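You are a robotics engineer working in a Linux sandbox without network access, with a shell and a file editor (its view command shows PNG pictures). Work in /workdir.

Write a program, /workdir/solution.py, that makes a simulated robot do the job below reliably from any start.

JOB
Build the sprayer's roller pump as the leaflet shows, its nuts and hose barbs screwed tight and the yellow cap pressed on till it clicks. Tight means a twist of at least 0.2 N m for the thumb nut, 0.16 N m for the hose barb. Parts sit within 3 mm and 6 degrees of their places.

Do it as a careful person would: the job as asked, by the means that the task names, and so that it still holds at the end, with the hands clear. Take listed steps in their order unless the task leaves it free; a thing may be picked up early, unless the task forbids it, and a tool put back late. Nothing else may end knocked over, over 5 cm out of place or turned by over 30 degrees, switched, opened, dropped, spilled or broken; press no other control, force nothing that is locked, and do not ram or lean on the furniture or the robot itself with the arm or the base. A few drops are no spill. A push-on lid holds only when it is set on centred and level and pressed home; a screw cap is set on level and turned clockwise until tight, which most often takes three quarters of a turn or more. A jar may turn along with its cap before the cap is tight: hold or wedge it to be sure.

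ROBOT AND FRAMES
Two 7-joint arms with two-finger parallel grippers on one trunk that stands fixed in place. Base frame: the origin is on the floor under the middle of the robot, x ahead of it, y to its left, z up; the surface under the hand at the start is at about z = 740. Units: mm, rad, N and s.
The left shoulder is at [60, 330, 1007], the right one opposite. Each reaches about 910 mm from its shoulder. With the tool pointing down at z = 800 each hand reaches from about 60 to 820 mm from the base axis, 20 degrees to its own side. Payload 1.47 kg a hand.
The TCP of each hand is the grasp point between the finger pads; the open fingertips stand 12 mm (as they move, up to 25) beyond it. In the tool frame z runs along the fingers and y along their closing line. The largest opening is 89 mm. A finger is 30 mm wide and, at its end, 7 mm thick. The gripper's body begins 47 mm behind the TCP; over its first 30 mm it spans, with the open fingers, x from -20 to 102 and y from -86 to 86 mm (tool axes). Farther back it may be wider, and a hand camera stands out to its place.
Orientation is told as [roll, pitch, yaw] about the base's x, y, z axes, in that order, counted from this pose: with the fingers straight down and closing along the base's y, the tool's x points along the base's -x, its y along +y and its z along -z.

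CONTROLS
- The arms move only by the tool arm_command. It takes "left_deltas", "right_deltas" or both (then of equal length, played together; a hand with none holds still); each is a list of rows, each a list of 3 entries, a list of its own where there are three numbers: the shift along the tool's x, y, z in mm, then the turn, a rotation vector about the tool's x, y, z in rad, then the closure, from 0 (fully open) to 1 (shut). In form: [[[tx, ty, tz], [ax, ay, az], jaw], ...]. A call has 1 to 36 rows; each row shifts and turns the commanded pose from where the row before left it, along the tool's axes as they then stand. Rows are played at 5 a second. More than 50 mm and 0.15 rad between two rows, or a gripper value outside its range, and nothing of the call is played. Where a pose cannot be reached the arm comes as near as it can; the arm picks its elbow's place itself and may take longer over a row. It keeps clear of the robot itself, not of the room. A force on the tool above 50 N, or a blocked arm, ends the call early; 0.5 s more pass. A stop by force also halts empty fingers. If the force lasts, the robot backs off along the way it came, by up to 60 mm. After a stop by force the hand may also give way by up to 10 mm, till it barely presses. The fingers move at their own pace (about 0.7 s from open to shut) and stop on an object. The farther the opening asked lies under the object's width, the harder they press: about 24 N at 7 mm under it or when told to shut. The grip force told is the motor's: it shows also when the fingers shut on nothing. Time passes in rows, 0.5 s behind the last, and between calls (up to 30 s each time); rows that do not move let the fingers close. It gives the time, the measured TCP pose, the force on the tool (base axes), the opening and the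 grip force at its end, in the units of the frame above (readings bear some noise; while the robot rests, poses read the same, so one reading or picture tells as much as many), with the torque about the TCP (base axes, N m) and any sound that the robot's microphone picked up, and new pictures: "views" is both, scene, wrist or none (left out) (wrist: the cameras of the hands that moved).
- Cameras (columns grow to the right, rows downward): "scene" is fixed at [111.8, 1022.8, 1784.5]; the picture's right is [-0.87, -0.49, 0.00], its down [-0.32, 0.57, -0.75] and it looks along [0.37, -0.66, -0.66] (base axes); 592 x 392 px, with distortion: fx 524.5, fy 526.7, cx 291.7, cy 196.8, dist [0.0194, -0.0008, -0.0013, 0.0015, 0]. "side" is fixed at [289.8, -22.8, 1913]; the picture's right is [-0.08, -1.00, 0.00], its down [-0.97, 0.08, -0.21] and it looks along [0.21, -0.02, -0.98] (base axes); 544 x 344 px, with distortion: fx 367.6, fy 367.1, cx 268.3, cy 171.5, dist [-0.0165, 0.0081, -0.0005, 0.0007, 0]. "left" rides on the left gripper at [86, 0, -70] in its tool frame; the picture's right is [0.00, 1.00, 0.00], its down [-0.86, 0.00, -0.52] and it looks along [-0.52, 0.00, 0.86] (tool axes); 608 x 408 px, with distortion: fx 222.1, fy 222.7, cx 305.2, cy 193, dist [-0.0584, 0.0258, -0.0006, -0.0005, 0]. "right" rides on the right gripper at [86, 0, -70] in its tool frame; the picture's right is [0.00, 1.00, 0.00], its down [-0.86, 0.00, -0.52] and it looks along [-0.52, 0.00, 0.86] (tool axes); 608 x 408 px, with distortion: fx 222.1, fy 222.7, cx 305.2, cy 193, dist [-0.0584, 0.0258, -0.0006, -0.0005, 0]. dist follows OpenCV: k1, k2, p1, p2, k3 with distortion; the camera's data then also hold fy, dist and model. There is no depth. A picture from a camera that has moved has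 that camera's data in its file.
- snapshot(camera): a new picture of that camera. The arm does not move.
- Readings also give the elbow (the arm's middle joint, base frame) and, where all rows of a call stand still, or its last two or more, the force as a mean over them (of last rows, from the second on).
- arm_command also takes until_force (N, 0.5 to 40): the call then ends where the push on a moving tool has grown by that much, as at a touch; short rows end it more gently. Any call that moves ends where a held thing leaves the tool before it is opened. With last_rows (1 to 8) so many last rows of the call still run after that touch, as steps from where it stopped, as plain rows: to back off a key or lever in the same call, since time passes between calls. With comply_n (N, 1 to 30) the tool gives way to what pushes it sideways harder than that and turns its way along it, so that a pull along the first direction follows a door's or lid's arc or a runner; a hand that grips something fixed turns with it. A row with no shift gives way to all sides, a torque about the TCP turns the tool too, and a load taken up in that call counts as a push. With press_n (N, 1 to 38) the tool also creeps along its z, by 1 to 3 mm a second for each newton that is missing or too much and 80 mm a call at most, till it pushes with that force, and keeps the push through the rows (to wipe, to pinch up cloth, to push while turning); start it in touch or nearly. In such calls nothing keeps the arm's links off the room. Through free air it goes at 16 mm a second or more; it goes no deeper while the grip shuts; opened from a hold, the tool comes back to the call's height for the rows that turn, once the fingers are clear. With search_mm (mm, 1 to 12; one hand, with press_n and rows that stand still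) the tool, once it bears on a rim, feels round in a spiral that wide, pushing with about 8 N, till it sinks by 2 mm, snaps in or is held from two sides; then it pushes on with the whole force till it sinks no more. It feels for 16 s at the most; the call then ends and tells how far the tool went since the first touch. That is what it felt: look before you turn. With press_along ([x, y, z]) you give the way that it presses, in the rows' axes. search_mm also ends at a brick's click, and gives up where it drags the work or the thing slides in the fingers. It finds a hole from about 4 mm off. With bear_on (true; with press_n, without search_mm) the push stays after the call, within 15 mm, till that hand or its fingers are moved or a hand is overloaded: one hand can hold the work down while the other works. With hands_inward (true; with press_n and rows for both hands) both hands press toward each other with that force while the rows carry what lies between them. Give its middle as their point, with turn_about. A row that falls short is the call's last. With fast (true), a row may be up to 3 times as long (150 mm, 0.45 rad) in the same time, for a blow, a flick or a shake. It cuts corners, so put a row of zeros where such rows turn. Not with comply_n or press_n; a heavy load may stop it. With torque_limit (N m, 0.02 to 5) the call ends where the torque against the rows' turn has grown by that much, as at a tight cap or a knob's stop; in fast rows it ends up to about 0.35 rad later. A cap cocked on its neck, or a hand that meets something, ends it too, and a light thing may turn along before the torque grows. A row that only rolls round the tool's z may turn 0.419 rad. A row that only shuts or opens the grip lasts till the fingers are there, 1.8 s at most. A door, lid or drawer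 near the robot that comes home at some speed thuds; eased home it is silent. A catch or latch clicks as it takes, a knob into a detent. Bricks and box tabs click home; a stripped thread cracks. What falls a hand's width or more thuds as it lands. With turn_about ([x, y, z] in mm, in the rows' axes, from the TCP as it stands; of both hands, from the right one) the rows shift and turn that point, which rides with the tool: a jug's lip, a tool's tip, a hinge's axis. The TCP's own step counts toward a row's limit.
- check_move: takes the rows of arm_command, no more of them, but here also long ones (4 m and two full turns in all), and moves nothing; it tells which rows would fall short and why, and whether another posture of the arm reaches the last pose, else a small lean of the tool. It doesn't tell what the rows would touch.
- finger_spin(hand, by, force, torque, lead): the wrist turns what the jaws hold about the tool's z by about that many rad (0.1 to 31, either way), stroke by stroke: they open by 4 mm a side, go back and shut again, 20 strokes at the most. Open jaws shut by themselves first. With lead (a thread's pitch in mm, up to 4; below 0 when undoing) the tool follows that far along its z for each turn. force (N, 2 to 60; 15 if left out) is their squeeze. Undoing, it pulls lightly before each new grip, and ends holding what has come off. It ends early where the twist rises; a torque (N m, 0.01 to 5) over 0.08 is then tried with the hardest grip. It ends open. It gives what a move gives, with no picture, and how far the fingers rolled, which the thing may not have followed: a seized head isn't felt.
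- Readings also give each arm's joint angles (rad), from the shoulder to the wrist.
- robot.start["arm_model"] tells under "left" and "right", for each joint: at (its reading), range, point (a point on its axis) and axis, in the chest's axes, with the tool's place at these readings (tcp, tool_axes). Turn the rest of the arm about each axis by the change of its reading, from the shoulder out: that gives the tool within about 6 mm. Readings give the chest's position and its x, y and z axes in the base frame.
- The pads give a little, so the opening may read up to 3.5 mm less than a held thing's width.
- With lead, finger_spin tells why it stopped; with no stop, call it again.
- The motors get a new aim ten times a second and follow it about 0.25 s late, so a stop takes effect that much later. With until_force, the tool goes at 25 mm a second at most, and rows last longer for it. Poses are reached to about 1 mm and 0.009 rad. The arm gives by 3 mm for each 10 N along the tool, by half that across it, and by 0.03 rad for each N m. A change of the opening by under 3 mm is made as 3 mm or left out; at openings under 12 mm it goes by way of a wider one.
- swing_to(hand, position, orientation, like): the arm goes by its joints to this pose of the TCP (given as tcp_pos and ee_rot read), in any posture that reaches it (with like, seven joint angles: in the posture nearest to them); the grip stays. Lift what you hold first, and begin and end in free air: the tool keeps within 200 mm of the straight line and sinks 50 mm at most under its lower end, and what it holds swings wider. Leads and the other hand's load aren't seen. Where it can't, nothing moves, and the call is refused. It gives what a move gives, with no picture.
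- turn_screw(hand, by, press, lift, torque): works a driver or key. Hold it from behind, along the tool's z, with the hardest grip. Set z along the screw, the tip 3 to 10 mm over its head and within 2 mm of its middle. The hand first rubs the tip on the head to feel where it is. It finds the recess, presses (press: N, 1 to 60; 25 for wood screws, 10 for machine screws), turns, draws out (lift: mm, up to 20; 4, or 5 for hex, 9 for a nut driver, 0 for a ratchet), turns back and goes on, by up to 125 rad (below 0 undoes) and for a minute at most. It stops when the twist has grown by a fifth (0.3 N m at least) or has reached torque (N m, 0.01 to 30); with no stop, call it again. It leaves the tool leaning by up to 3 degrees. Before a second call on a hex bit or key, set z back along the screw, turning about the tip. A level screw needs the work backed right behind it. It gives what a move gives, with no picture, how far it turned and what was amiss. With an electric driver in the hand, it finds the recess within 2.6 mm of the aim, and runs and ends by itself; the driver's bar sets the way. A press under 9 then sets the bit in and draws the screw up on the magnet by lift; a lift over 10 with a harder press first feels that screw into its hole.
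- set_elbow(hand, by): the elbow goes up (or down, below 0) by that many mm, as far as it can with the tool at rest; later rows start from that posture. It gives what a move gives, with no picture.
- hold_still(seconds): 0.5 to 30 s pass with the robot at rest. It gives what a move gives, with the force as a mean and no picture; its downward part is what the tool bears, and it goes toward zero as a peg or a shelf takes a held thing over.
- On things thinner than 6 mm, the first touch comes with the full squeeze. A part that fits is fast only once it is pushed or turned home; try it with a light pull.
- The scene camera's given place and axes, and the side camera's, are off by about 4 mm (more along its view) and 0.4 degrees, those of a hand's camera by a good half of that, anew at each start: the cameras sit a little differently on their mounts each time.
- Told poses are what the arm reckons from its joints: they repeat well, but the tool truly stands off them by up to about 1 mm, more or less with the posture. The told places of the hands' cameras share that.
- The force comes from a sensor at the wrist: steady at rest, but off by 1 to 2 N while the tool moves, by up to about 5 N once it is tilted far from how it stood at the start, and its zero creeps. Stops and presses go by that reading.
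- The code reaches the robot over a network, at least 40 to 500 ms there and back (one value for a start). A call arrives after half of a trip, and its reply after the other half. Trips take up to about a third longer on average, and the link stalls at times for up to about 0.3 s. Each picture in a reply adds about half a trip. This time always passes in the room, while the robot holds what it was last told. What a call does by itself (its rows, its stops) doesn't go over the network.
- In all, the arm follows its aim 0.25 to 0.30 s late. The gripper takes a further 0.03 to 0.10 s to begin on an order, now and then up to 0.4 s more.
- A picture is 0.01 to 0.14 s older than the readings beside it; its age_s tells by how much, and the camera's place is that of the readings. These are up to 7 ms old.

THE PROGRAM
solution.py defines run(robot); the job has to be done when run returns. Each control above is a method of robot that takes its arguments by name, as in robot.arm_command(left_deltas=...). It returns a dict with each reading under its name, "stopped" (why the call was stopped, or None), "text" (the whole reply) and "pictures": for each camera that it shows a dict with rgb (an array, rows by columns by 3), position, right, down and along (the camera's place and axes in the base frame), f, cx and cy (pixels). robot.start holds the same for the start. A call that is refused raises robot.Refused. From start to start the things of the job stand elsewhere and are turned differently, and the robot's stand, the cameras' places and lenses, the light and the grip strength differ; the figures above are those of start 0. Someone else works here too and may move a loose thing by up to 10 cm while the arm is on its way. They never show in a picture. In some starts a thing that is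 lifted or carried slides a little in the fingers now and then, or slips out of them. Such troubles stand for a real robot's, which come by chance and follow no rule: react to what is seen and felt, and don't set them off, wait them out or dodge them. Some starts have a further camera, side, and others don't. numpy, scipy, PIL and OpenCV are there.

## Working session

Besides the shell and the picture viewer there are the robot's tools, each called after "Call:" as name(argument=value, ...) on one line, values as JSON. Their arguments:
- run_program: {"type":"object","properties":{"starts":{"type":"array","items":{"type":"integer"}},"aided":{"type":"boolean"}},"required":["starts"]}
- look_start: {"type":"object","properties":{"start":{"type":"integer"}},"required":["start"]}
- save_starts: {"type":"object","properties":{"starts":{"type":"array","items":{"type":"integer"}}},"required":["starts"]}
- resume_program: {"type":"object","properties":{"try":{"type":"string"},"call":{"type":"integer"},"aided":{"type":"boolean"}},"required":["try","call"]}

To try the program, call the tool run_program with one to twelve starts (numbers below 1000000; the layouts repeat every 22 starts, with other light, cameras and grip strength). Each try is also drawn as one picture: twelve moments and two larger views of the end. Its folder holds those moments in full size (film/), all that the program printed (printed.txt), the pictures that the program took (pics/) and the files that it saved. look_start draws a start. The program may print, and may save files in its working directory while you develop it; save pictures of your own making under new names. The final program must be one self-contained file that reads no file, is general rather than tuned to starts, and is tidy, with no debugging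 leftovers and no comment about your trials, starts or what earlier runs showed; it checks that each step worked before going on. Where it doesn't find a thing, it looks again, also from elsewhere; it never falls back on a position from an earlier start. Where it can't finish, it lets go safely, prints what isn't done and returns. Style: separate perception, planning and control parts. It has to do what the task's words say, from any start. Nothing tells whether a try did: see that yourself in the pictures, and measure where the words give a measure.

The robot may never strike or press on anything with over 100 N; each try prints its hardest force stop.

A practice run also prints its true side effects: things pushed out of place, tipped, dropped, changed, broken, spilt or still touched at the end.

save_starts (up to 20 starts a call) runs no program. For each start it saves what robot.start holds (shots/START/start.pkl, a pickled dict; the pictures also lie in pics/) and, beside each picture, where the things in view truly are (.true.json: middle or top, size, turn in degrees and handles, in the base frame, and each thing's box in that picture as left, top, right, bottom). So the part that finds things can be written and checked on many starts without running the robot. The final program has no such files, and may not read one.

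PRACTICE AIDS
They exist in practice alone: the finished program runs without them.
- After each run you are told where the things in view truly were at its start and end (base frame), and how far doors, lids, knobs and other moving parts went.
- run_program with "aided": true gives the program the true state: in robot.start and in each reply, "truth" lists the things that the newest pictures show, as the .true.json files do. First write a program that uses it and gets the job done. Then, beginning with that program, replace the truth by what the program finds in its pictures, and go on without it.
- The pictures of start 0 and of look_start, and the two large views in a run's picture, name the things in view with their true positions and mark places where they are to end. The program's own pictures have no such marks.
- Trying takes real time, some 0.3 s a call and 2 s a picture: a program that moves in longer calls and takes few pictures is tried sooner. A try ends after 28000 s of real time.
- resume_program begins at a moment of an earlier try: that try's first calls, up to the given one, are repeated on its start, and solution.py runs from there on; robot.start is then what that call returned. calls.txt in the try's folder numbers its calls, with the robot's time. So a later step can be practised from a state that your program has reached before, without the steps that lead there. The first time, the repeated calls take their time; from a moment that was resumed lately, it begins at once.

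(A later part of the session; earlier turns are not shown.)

```bash
cd /workdir; sed -n 2130,2405p solution.py
```

```text
            for view in wide:
                view.remount()
        return wide + close

    def survey(self):
        """Maps the bench anew, and seeks further if a part for the next seats is lacking."""
        order = sorted(self.rig.arms, key=lambda hand: hand != self.hands.arm.hand, reverse=not self.surveys)
        views = [view for hand in order for view in self.look_round(self.hands.use(hand))]
        self.world.map_bench(views)
        self.surveys, self.map_stale = self.surveys + 1, False
        if self.world.lacking(self.open_seats[0].kind):
            self.seek(self.open_seats[0].kind, views)

    def seek(self, kind, views):
        """Looks for a lacking part: on the pump, in its seats, leaning on things, and closely at what may be one."""
        world = self.world
        seats = [seat for seat in self.open_seats if seat.kind is kind]
        places = [seat.pose(world, height) for seat in seats for height in (seat.release, seat.entry)]
        while world.lacking(kind) and world.add_perched(kind, places, views):
            pass
        for seat in [] if world.perched(kind) else seats:
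            if world.lacking(kind) and seat.rim and self.shows_in_seat(seat, views) > 0.75:
                self.adopt(seat)
        world.add_found([kind], views, world.loose, thorough=True)
        for thing in [thing for thing in world.doubtful if thing.kind is kind][:3]:
            if world.lacking(kind):
                views.append(self.look_closely(thing))
                world.add_found([kind], views, world.loose)

    def adopt(self, seat):
        """Presses a part home that has fallen into its seat."""
        above = seat.pose(self.world, SHAFT_TOP + 50)[:3, 3]
        arm = self.hands.use(self.planner.nearest_hand(above))
        self.hands.travel(tool_pose(above, azimuth(above - arm.kinematics.shoulder)))
        arm.open_to(seat.press_opening)
        self.press_home(seat, seat.pose(self.world))

    def look_closely(self, thing):
        arm = self.hands.use(self.planner.nearest_hand(thing.middle))
        self.hands.travel(self.planner.lookout(arm.hand, thing))
        return arm.look()

    def shows_in_seat(self, seat, views):
        """From 0 if the views show the seat empty to 1 if they show the part sunk into it."""
        thing = Thing(seat.kind, seat.pose(self.world))
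        close = best_views(apply(thing.pose, (seat.kind.height + 2) * Z), views, [self.world.rotor], 3) or views
        return self.world.end_face_share(thing, close)

    def mark_seated(self, seat, pose):
        self.world.seated.append(Thing(seat.kind, pose))
        self.open_seats.remove(seat)

    def advance(self):
        """Makes one move toward filling the next seats."""
        world, kind = self.world, self.open_seats[0].kind
        things = world.perched(kind) or [thing for thing in world.loose if thing.kind is kind]
        if kind is PLATE and not self.rollers_settled:
            self.settle_rollers()
            return
        if not things or self.map_stale:
            self.survey()
            return
        plan = self.planner.plan(things, [seat for seat in self.open_seats if seat.kind is kind], self.hands.arm.hand)
        if not plan:
            self.rake_out(things[0])
            return
        spin = azimuth(plan.goal[:3, 0]) - azimuth(world.pump.pose[:3, 0])
        try:
            if not self.hands.pick(plan):
                return
            if plan.seat:
                self.insert(plan.seat, spin)
            else:
                self.hands.set_down(plan.release)
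        except Setback:
            self.planner.shun(plan)
            raise

    def rake_out(self, thing):
        """Drags a part that the fingers cannot take to where they have room for it."""
        if self.world.perched(thing.kind):
            move = self.planner.rake(thing)
        else:
            move = self.world.confirm(thing, [self.look_closely(thing)]) and self.planner.nudge(thing)
        if not move:
            raise Setback(f'there is no way to fetch the {thing.kind.name}')
        hand, tool, drag = move
        arm = self.hands.use(hand)
        self.hands.travel(shifted(tool, 30 * Z))
        arm.open_to(0)
        arm.feel(shifted(tool, (thing.corners[:, 2].min() - TABLE - SHAFT_TOP) * Z), 3)
        arm.rake(drag, 5)
        arm.rise(60)
        self.map_stale = True

    def insert(self, seat, spin):
        """Brings the held part into its seat, turned by spin against the pump, and makes it fast."""
        hands, world = self.hands, self.world
        arm, hold = hands.arm, hands.hold

        def tool_at(height):
            return hold.tool_for(turned(seat.pose(world, height), Z * spin))

        def short():
            return arm.tool[2, 3] - tool_at(seat.release)[2, 3]

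        hands.travel(tool_at(seat.entry + 45))
        for height in (8, 3):
            view = arm.look()
            hands.check_hold(view)
            if world.locate_pump([view], [hold.follow(arm.tool)]) < 0.25:
                raise Setback('the pump does not show where it should')
            arm.move(tool_at(seat.entry + height))
        arm.press(short(), PUSH)
        for coax in (arm.feel_round, arm.wiggle):
            if short() > 2.5:
                coax(PUSH)
                arm.press(short(), PUSH)
        hands.check_grip()
        if short() > 2.5:
            raise Setback(f'the {seat.kind.name} does not go in')
        if seat.kind in THREADS:
            self.screw_in(seat, tool_at(seat.height)[2, 3])
        hands.let_go(3.5)
        self.press_home(seat, turned(seat.pose(world), Z * spin))

    def screw_in(self, seat, bottom):
        """Turns the held part stroke by stroke until it is tight; bottom is the tool's height then, as it now grips.

        New grips are taken higher above a shoulder, lest the open fingertips rest on it and turn the part back.
        """
        arm, thread = self.hands.arm, THREADS[seat.kind]
        higher = 5.0 * GRIPS[seat.kind].on_shoulder
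        place, bottom = np.append(seat.pose(self.world)[:2, 3], arm.tool[2, 3] + higher), bottom + higher
        strokes = int((place[2] - bottom + 3) * 2 * np.pi / thread.lead / WRIST_END / 1.8) + 4
        for stroke in range(strokes):
            room_before = arm.wrist_room(1)
            step = 0.41 if place[2] - bottom > 2 + thread.lead else 0.16
            stopped = arm.roll(room_before, step, thread.lead * (stroke > 0), torque_limit=0.1)['stopped']
            place[2] = max(bottom, place[2] - (room_before - arm.wrist_room(1)) * thread.lead / (2 * np.pi))
            zero = self.grip_anew(place, 1)
            if stopped and self.tighten(thread, zero):
                if place[2] - bottom < 3.5:
                    return
                break
        for _ in range(stroke + 2):
            self.grip_anew(place, -1)
            arm.roll(-arm.wrist_room(-1), lead=thread.lead)
            place[2] = arm.tool[2, 3]
        raise Setback(f'the {seat.kind.name} does not screw in as it should')

    def grip_anew(self, place, way):
        """Lets go, winds the wrist back for a stroke one way, and grips again. Returns the twist read when open."""
        arm, width = self.hands.arm, self.hands.hold.width
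        arm.open_to(width + 7)
        arm.move(upright(arm.aim, place))
        arm.roll(-way * arm.wrist_room(-way))
        zero = arm.twist
        arm.grip(width)
        self.hands.check_grip()
        return zero

    def tighten(self, thread, zero):
        """Turns on in small steps until the twist is well over what is asked. Returns whether it got tight."""
        arm, most = self.hands.arm, 0.0
        for _ in range(14):
            arm.roll(0.06)
            most = max(most, arm.twist - zero)
            if most > thread.tight + 0.05:
                break
        return most > thread.tight + 0.01

    def press_home(self, seat, pose):
        """Checks a part that was let go in its seat: by sight if it sinks in, and by pressing on its top."""
        arm, world = self.hands.arm, self.world
        arm.rise(world.pump.pose[2, 3] + seat.top + 30 - arm.tip_height)
        view = arm.look()
        if seat.rim and self.shows_in_seat(seat, [view]) < 0.35:
            raise Setback(f'the {seat.kind.name} does not show in its seat')
        arm.open_to(seat.press_opening)
        level = world.pump.pose[2, 3] + seat.top
        arm.move(upright(arm.aim, np.append(pose[:2, 3], level + fingertip(arm.width) + 10)))
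        arm.press(12, PUSH)
        clicked = seat.kind is not CAP or (arm.tip_height > level - 3 and self.press_till_click())
        if arm.tip_height > level + 3:
            arm.wiggle(2 * PUSH)
            arm.press(0, PUSH)
        excess = arm.tip_height - level
        arm.rise(30)
        if excess < -3:
            raise Setback(f'the {seat.kind.name} is not in its seat')
        if excess > 3 or not clicked:
            raise Setback(f'the {seat.kind.name} is not home')
        self.mark_seated(seat, pose)
        if seat.kind in (ROTOR, PLATE):
            world.locate_pump([view])

    def press_till_click(self):
        """Presses ever harder on what the fingers bear on, and eases off. Returns whether it clicked."""
        arm = self.hands.arm

        def clicked():
            return any(word in sound for sound in self.rig.sounds for word in ('snap', 'click'))

        for force in (18, 28, 38):
            if not clicked():
                arm.press(0, force)
        for _ in range(3):
            if not clicked():
                arm.head_for(shifted(arm.aim, -2.5 * Z), 2.5)
        arm.press(0, 2)
        return clicked()

    def settle_rollers(self):
        """Checks the rollers before the plate covers them, and walks those back that bounced outward in their slots."""
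        world, hands = self.world, self.hands
        for _ in range(4):
            views = self.look_at_pump()
            world.locate_rollers(views)
            for seat in [seat for seat in SEATS if seat.kind is ROLLER and self.shows_in_seat(seat, views) < 0.35]:
                place = seat.pose(world)[:3, 3]
                world.seated.remove(min(world.seated, key=lambda thing: norm(thing.pose[:3, 3] - place)))
                self.open_seats.insert(0, seat)
                raise Setback('a slot is empty')
            inward = {thing: (world.rotor.middle - thing.middle) * [1, 1, 0] for thing in world.seated}
            strays = [thing for thing in inward if norm(inward[thing]) > SLOT_RADIUS + 2.4]
            if not strays:
                break
            for roller in strays:
                hand, tool = self.planner.roller_push(roller)
                arm = hands.use(hand)
                hands.travel(shifted(tool, 65 * Z))
                arm.open_to(0)
                arm.move(shifted(tool, 4 * Z))
                arm.wring(3 * unit(inward[roller]), 10)
                arm.rise(65)
        self.rollers_settled = True

    def build(self):
        """Works on until every seat is filled, or until many moves in a row have filled none."""
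        moves, left = 0, len(self.open_seats)
        while self.open_seats and moves < MOVES_PER_PART:
            self.rig.sounds.clear()
            try:
                self.advance()
            except (Setback, *FAILED_FITS) as setback:
                print(f'Setback: {setback}.')
                self.recover()
            moves, left = (moves + 1 if left == len(self.open_seats) else 0), len(self.open_seats)

    def recover(self):
        self.map_stale = True
        for attempt in range(5):
            try:
                self.hands.withdraw(put_back=attempt > 2)
                return
            except Setback as setback:
                print(f'Setback: {setback}.')
        raise Setback('the hand cannot be got clear')


def run(robot):
    rig, open_seats = Rig(robot), SEATS
    try:
        builder = Builder(rig, find_pump(rig))
        open_seats = builder.open_seats
        try:
            builder.build()
        finally:
            builder.hands.stand_clear()
    except Setback as setback:
        print(f'Stopped: {setback}.')
    if open_seats:
        print('Not done:', ', '.join(f'{seat.kind.name} {seat.index + 1}' for seat in open_seats))
    else:
        print('The pump is built.')
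```

```bash
cd /workdir; cat > /tmp/chk.py <<'E'
import glob,cv2,numpy as np,sys
def sheet(start,lo,hi,out):
    pics=sorted(glob.glob(f'/workdir/runs/066_start{start}/pics/*t.png'),key=lambda f:int(f.split('/')[-1].split('_')[0]))
    pics=[p for p in pics if lo<=int(p.split('/')[-1].split('_')[0])<=hi]
    T=[]
    for p in pics[:24]:
        im=cv2.resize(cv2.imread(p)[40:340,130:480],(262,225),interpolation=cv2.INTER_AREA)
        cv2.putText(im,p.split('/')[-1][:-4],(3,16),0,0.55,(0,255,255),2); T.append(im)
    while len(T)%6: T.append(np.zeros_like(T[0]))
    cv2.imwrite(out,np.vstack([np.hstack(T[i:i+6]) for i in range(0,len(T),6)]))
sheet(412,280,350,'/tmp/c412.png'); sheet(415,240,350,'/tmp/c415.png'); sheet(423,720,900,'/tmp/c423.png')
E
python /tmp/chk.py; ls runs/066_start423/pics | grep png | tr '\n' ' ' | tail -c 900; cat runs/066_start4*/printed.txt | sed -E 's/stopped( in row [0-9]+)? //; s/(left|right) (arm|hand)/\2/g' | sort | uniq -c
```

```text
left.png 396_left.png 408_right.png 410_right.png 412_right.png 415_right.png 420_left.png 427_left.png 429_left.png 434_left.png 444_left.png 454_left.png 456_left.png 458_left.png 460_left.png 463_left.png 465_left.png 467_left.png 469_left.png 471_left.png 473_left.png 477_right.png 479_right.png 481_right.png 483_right.png 485_right.png 488_right.png 490_right.png 492_right.png 494_right.png 496_right.png 499_right.png 506_right.png 509_right.png 567_right.png 575_right.png 583_right.png 585_right.png 646_right.png 653_right.png 660_right.png 662_right.png 715_right.png 723_right.png 740_left.png 748_left.png 750_left.png 799_left.png 808_left.png 815_left.png 817_left.png 822_left.png 831_left.png 838_left.png 840_left.png 848_left.png 858_right.png 873_right.png 880_right.png 882_right.png 914_right.png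 922_right.png 938_left.png 946_left.png 948_left.png 986_left.png 994_left.png      12 Setback: the arm did not get there: (hand): the held thing left the tool; the commanded pose is now the measured one.
      1 Setback: the end plate does not go in.
      1 Setback: the fingers missed the thumb nut.
      1 Setback: the hose barb is not where it was.
      4 Setback: the rotor is not where it was.
     12 The pump is built.
```

View /tmp/c412.png

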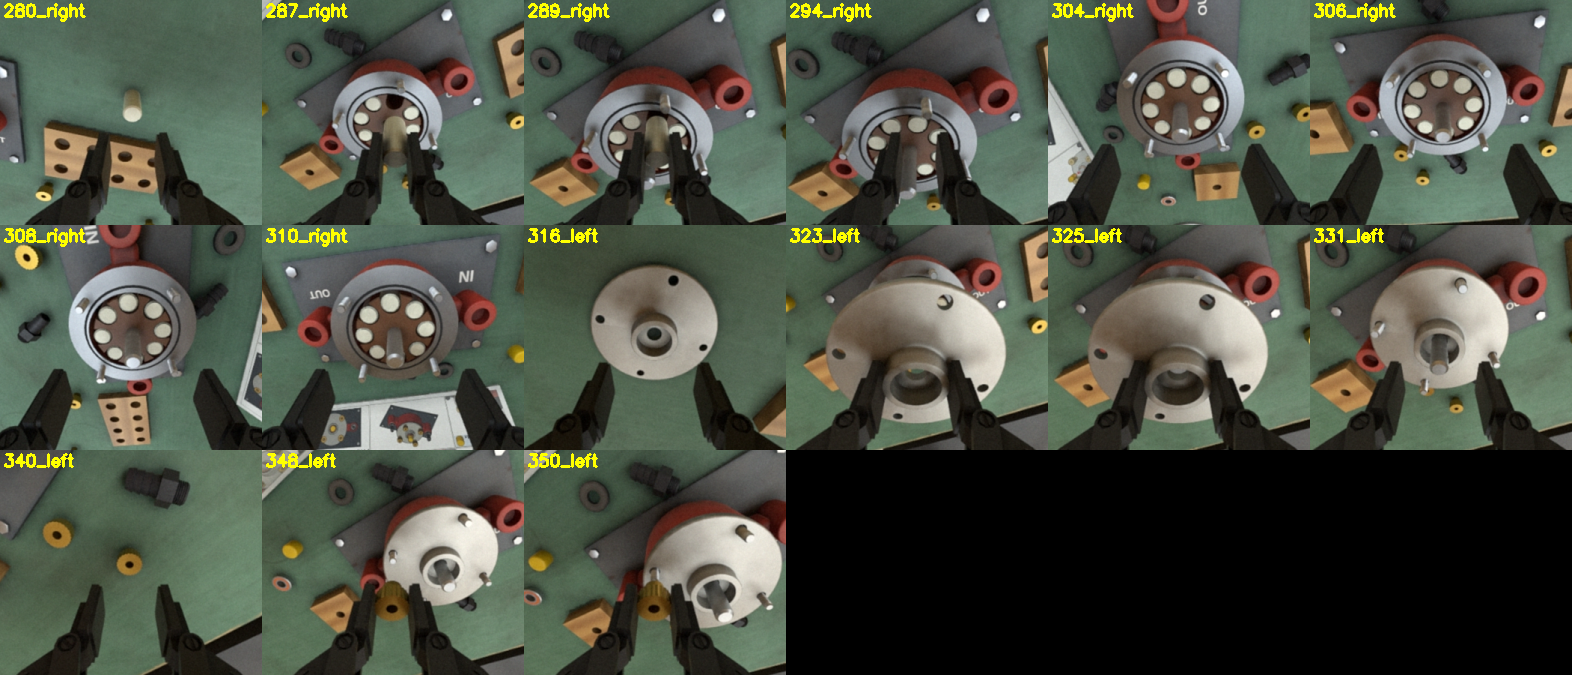

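View /tmp/c415.png

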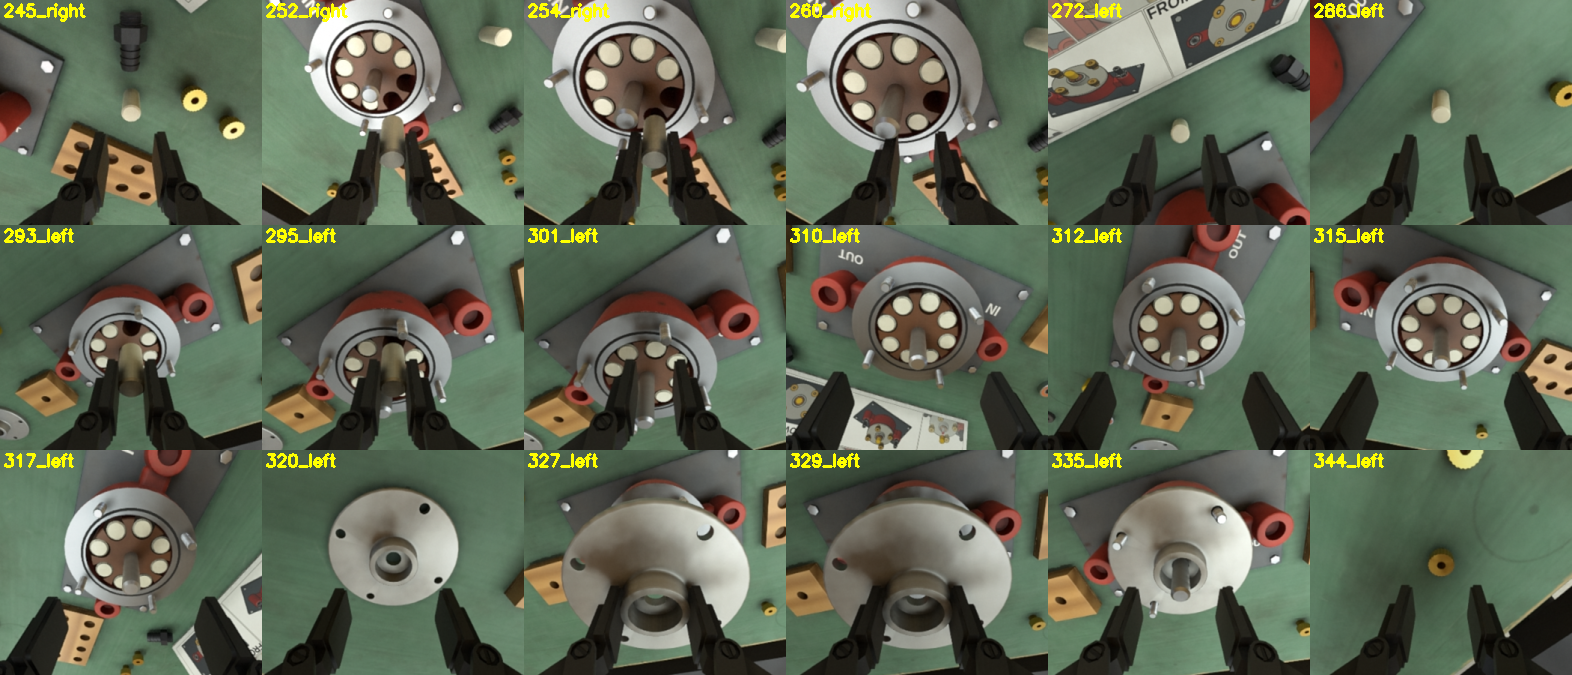

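View /tmp/c423.png

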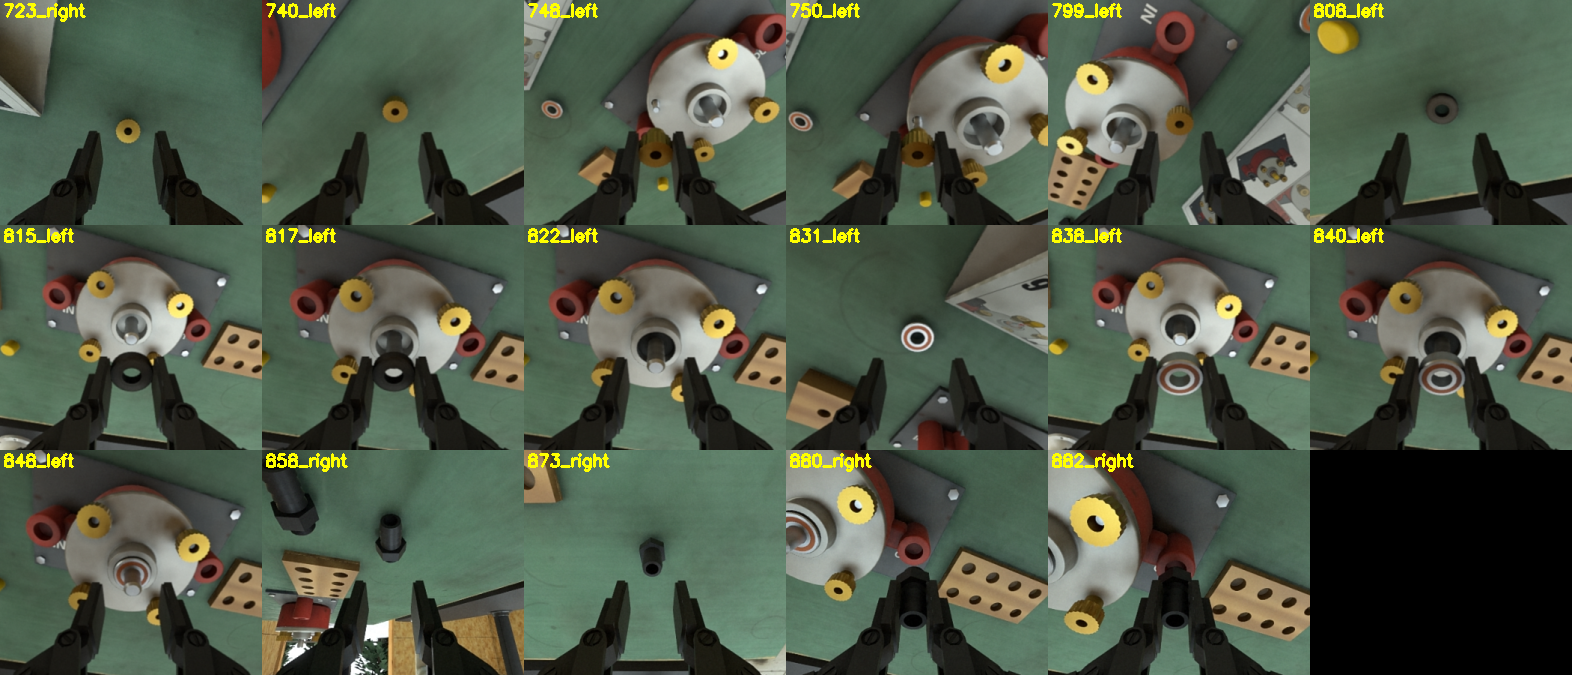

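```bash
cd /workdir; cmp solution.py runs/066_start423/solution.py && cmp solution.py /tmp/final_E.py && echo identical; grep -niE "\btrial|debug|todo|start [0-9]|earlier run|practice" solution.py; grep -n "print(" solution.py; head -8 solution.py; grep -c "held thing left" runs/066_start4*/printed.txt
```

```text
identical
2376:                print(f'Setback: {setback}.')
2387:                print(f'Setback: {setback}.')
2401:        print(f'Stopped: {setback}.')
2403:        print('Not done:', ', '.join(f'{seat.kind.name} {seat.index + 1}' for seat in open_seats))
2405:        print('The pump is built.')
"""Builds the roller pump of the leaflet with a two-armed robot.

The file has four parts: geometry (poses and the shapes of the parts), perception, planning and control.
The job itself, step by step as in the leaflet, stands at the end.
Lengths are in mm, angles in rad, forces in N; poses are 4x4 matrices in the base frame.
"""
import functools
import itertools
runs/066_start412/printed.txt:0
runs/066_start413/printed.txt:3
runs/066_start414/printed.txt:2
runs/066_start415/printed.txt:0
runs/066_start416/printed.txt:0
runs/066_start417/printed.txt:2
runs/066_start418/printed.txt:0
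runs/066_start419/printed.txt:0
runs/066_start420/printed.txt:0
runs/066_start421/printed.txt:2
runs/066_start422/printed.txt:2
runs/066_start423/printed.txt:1
```

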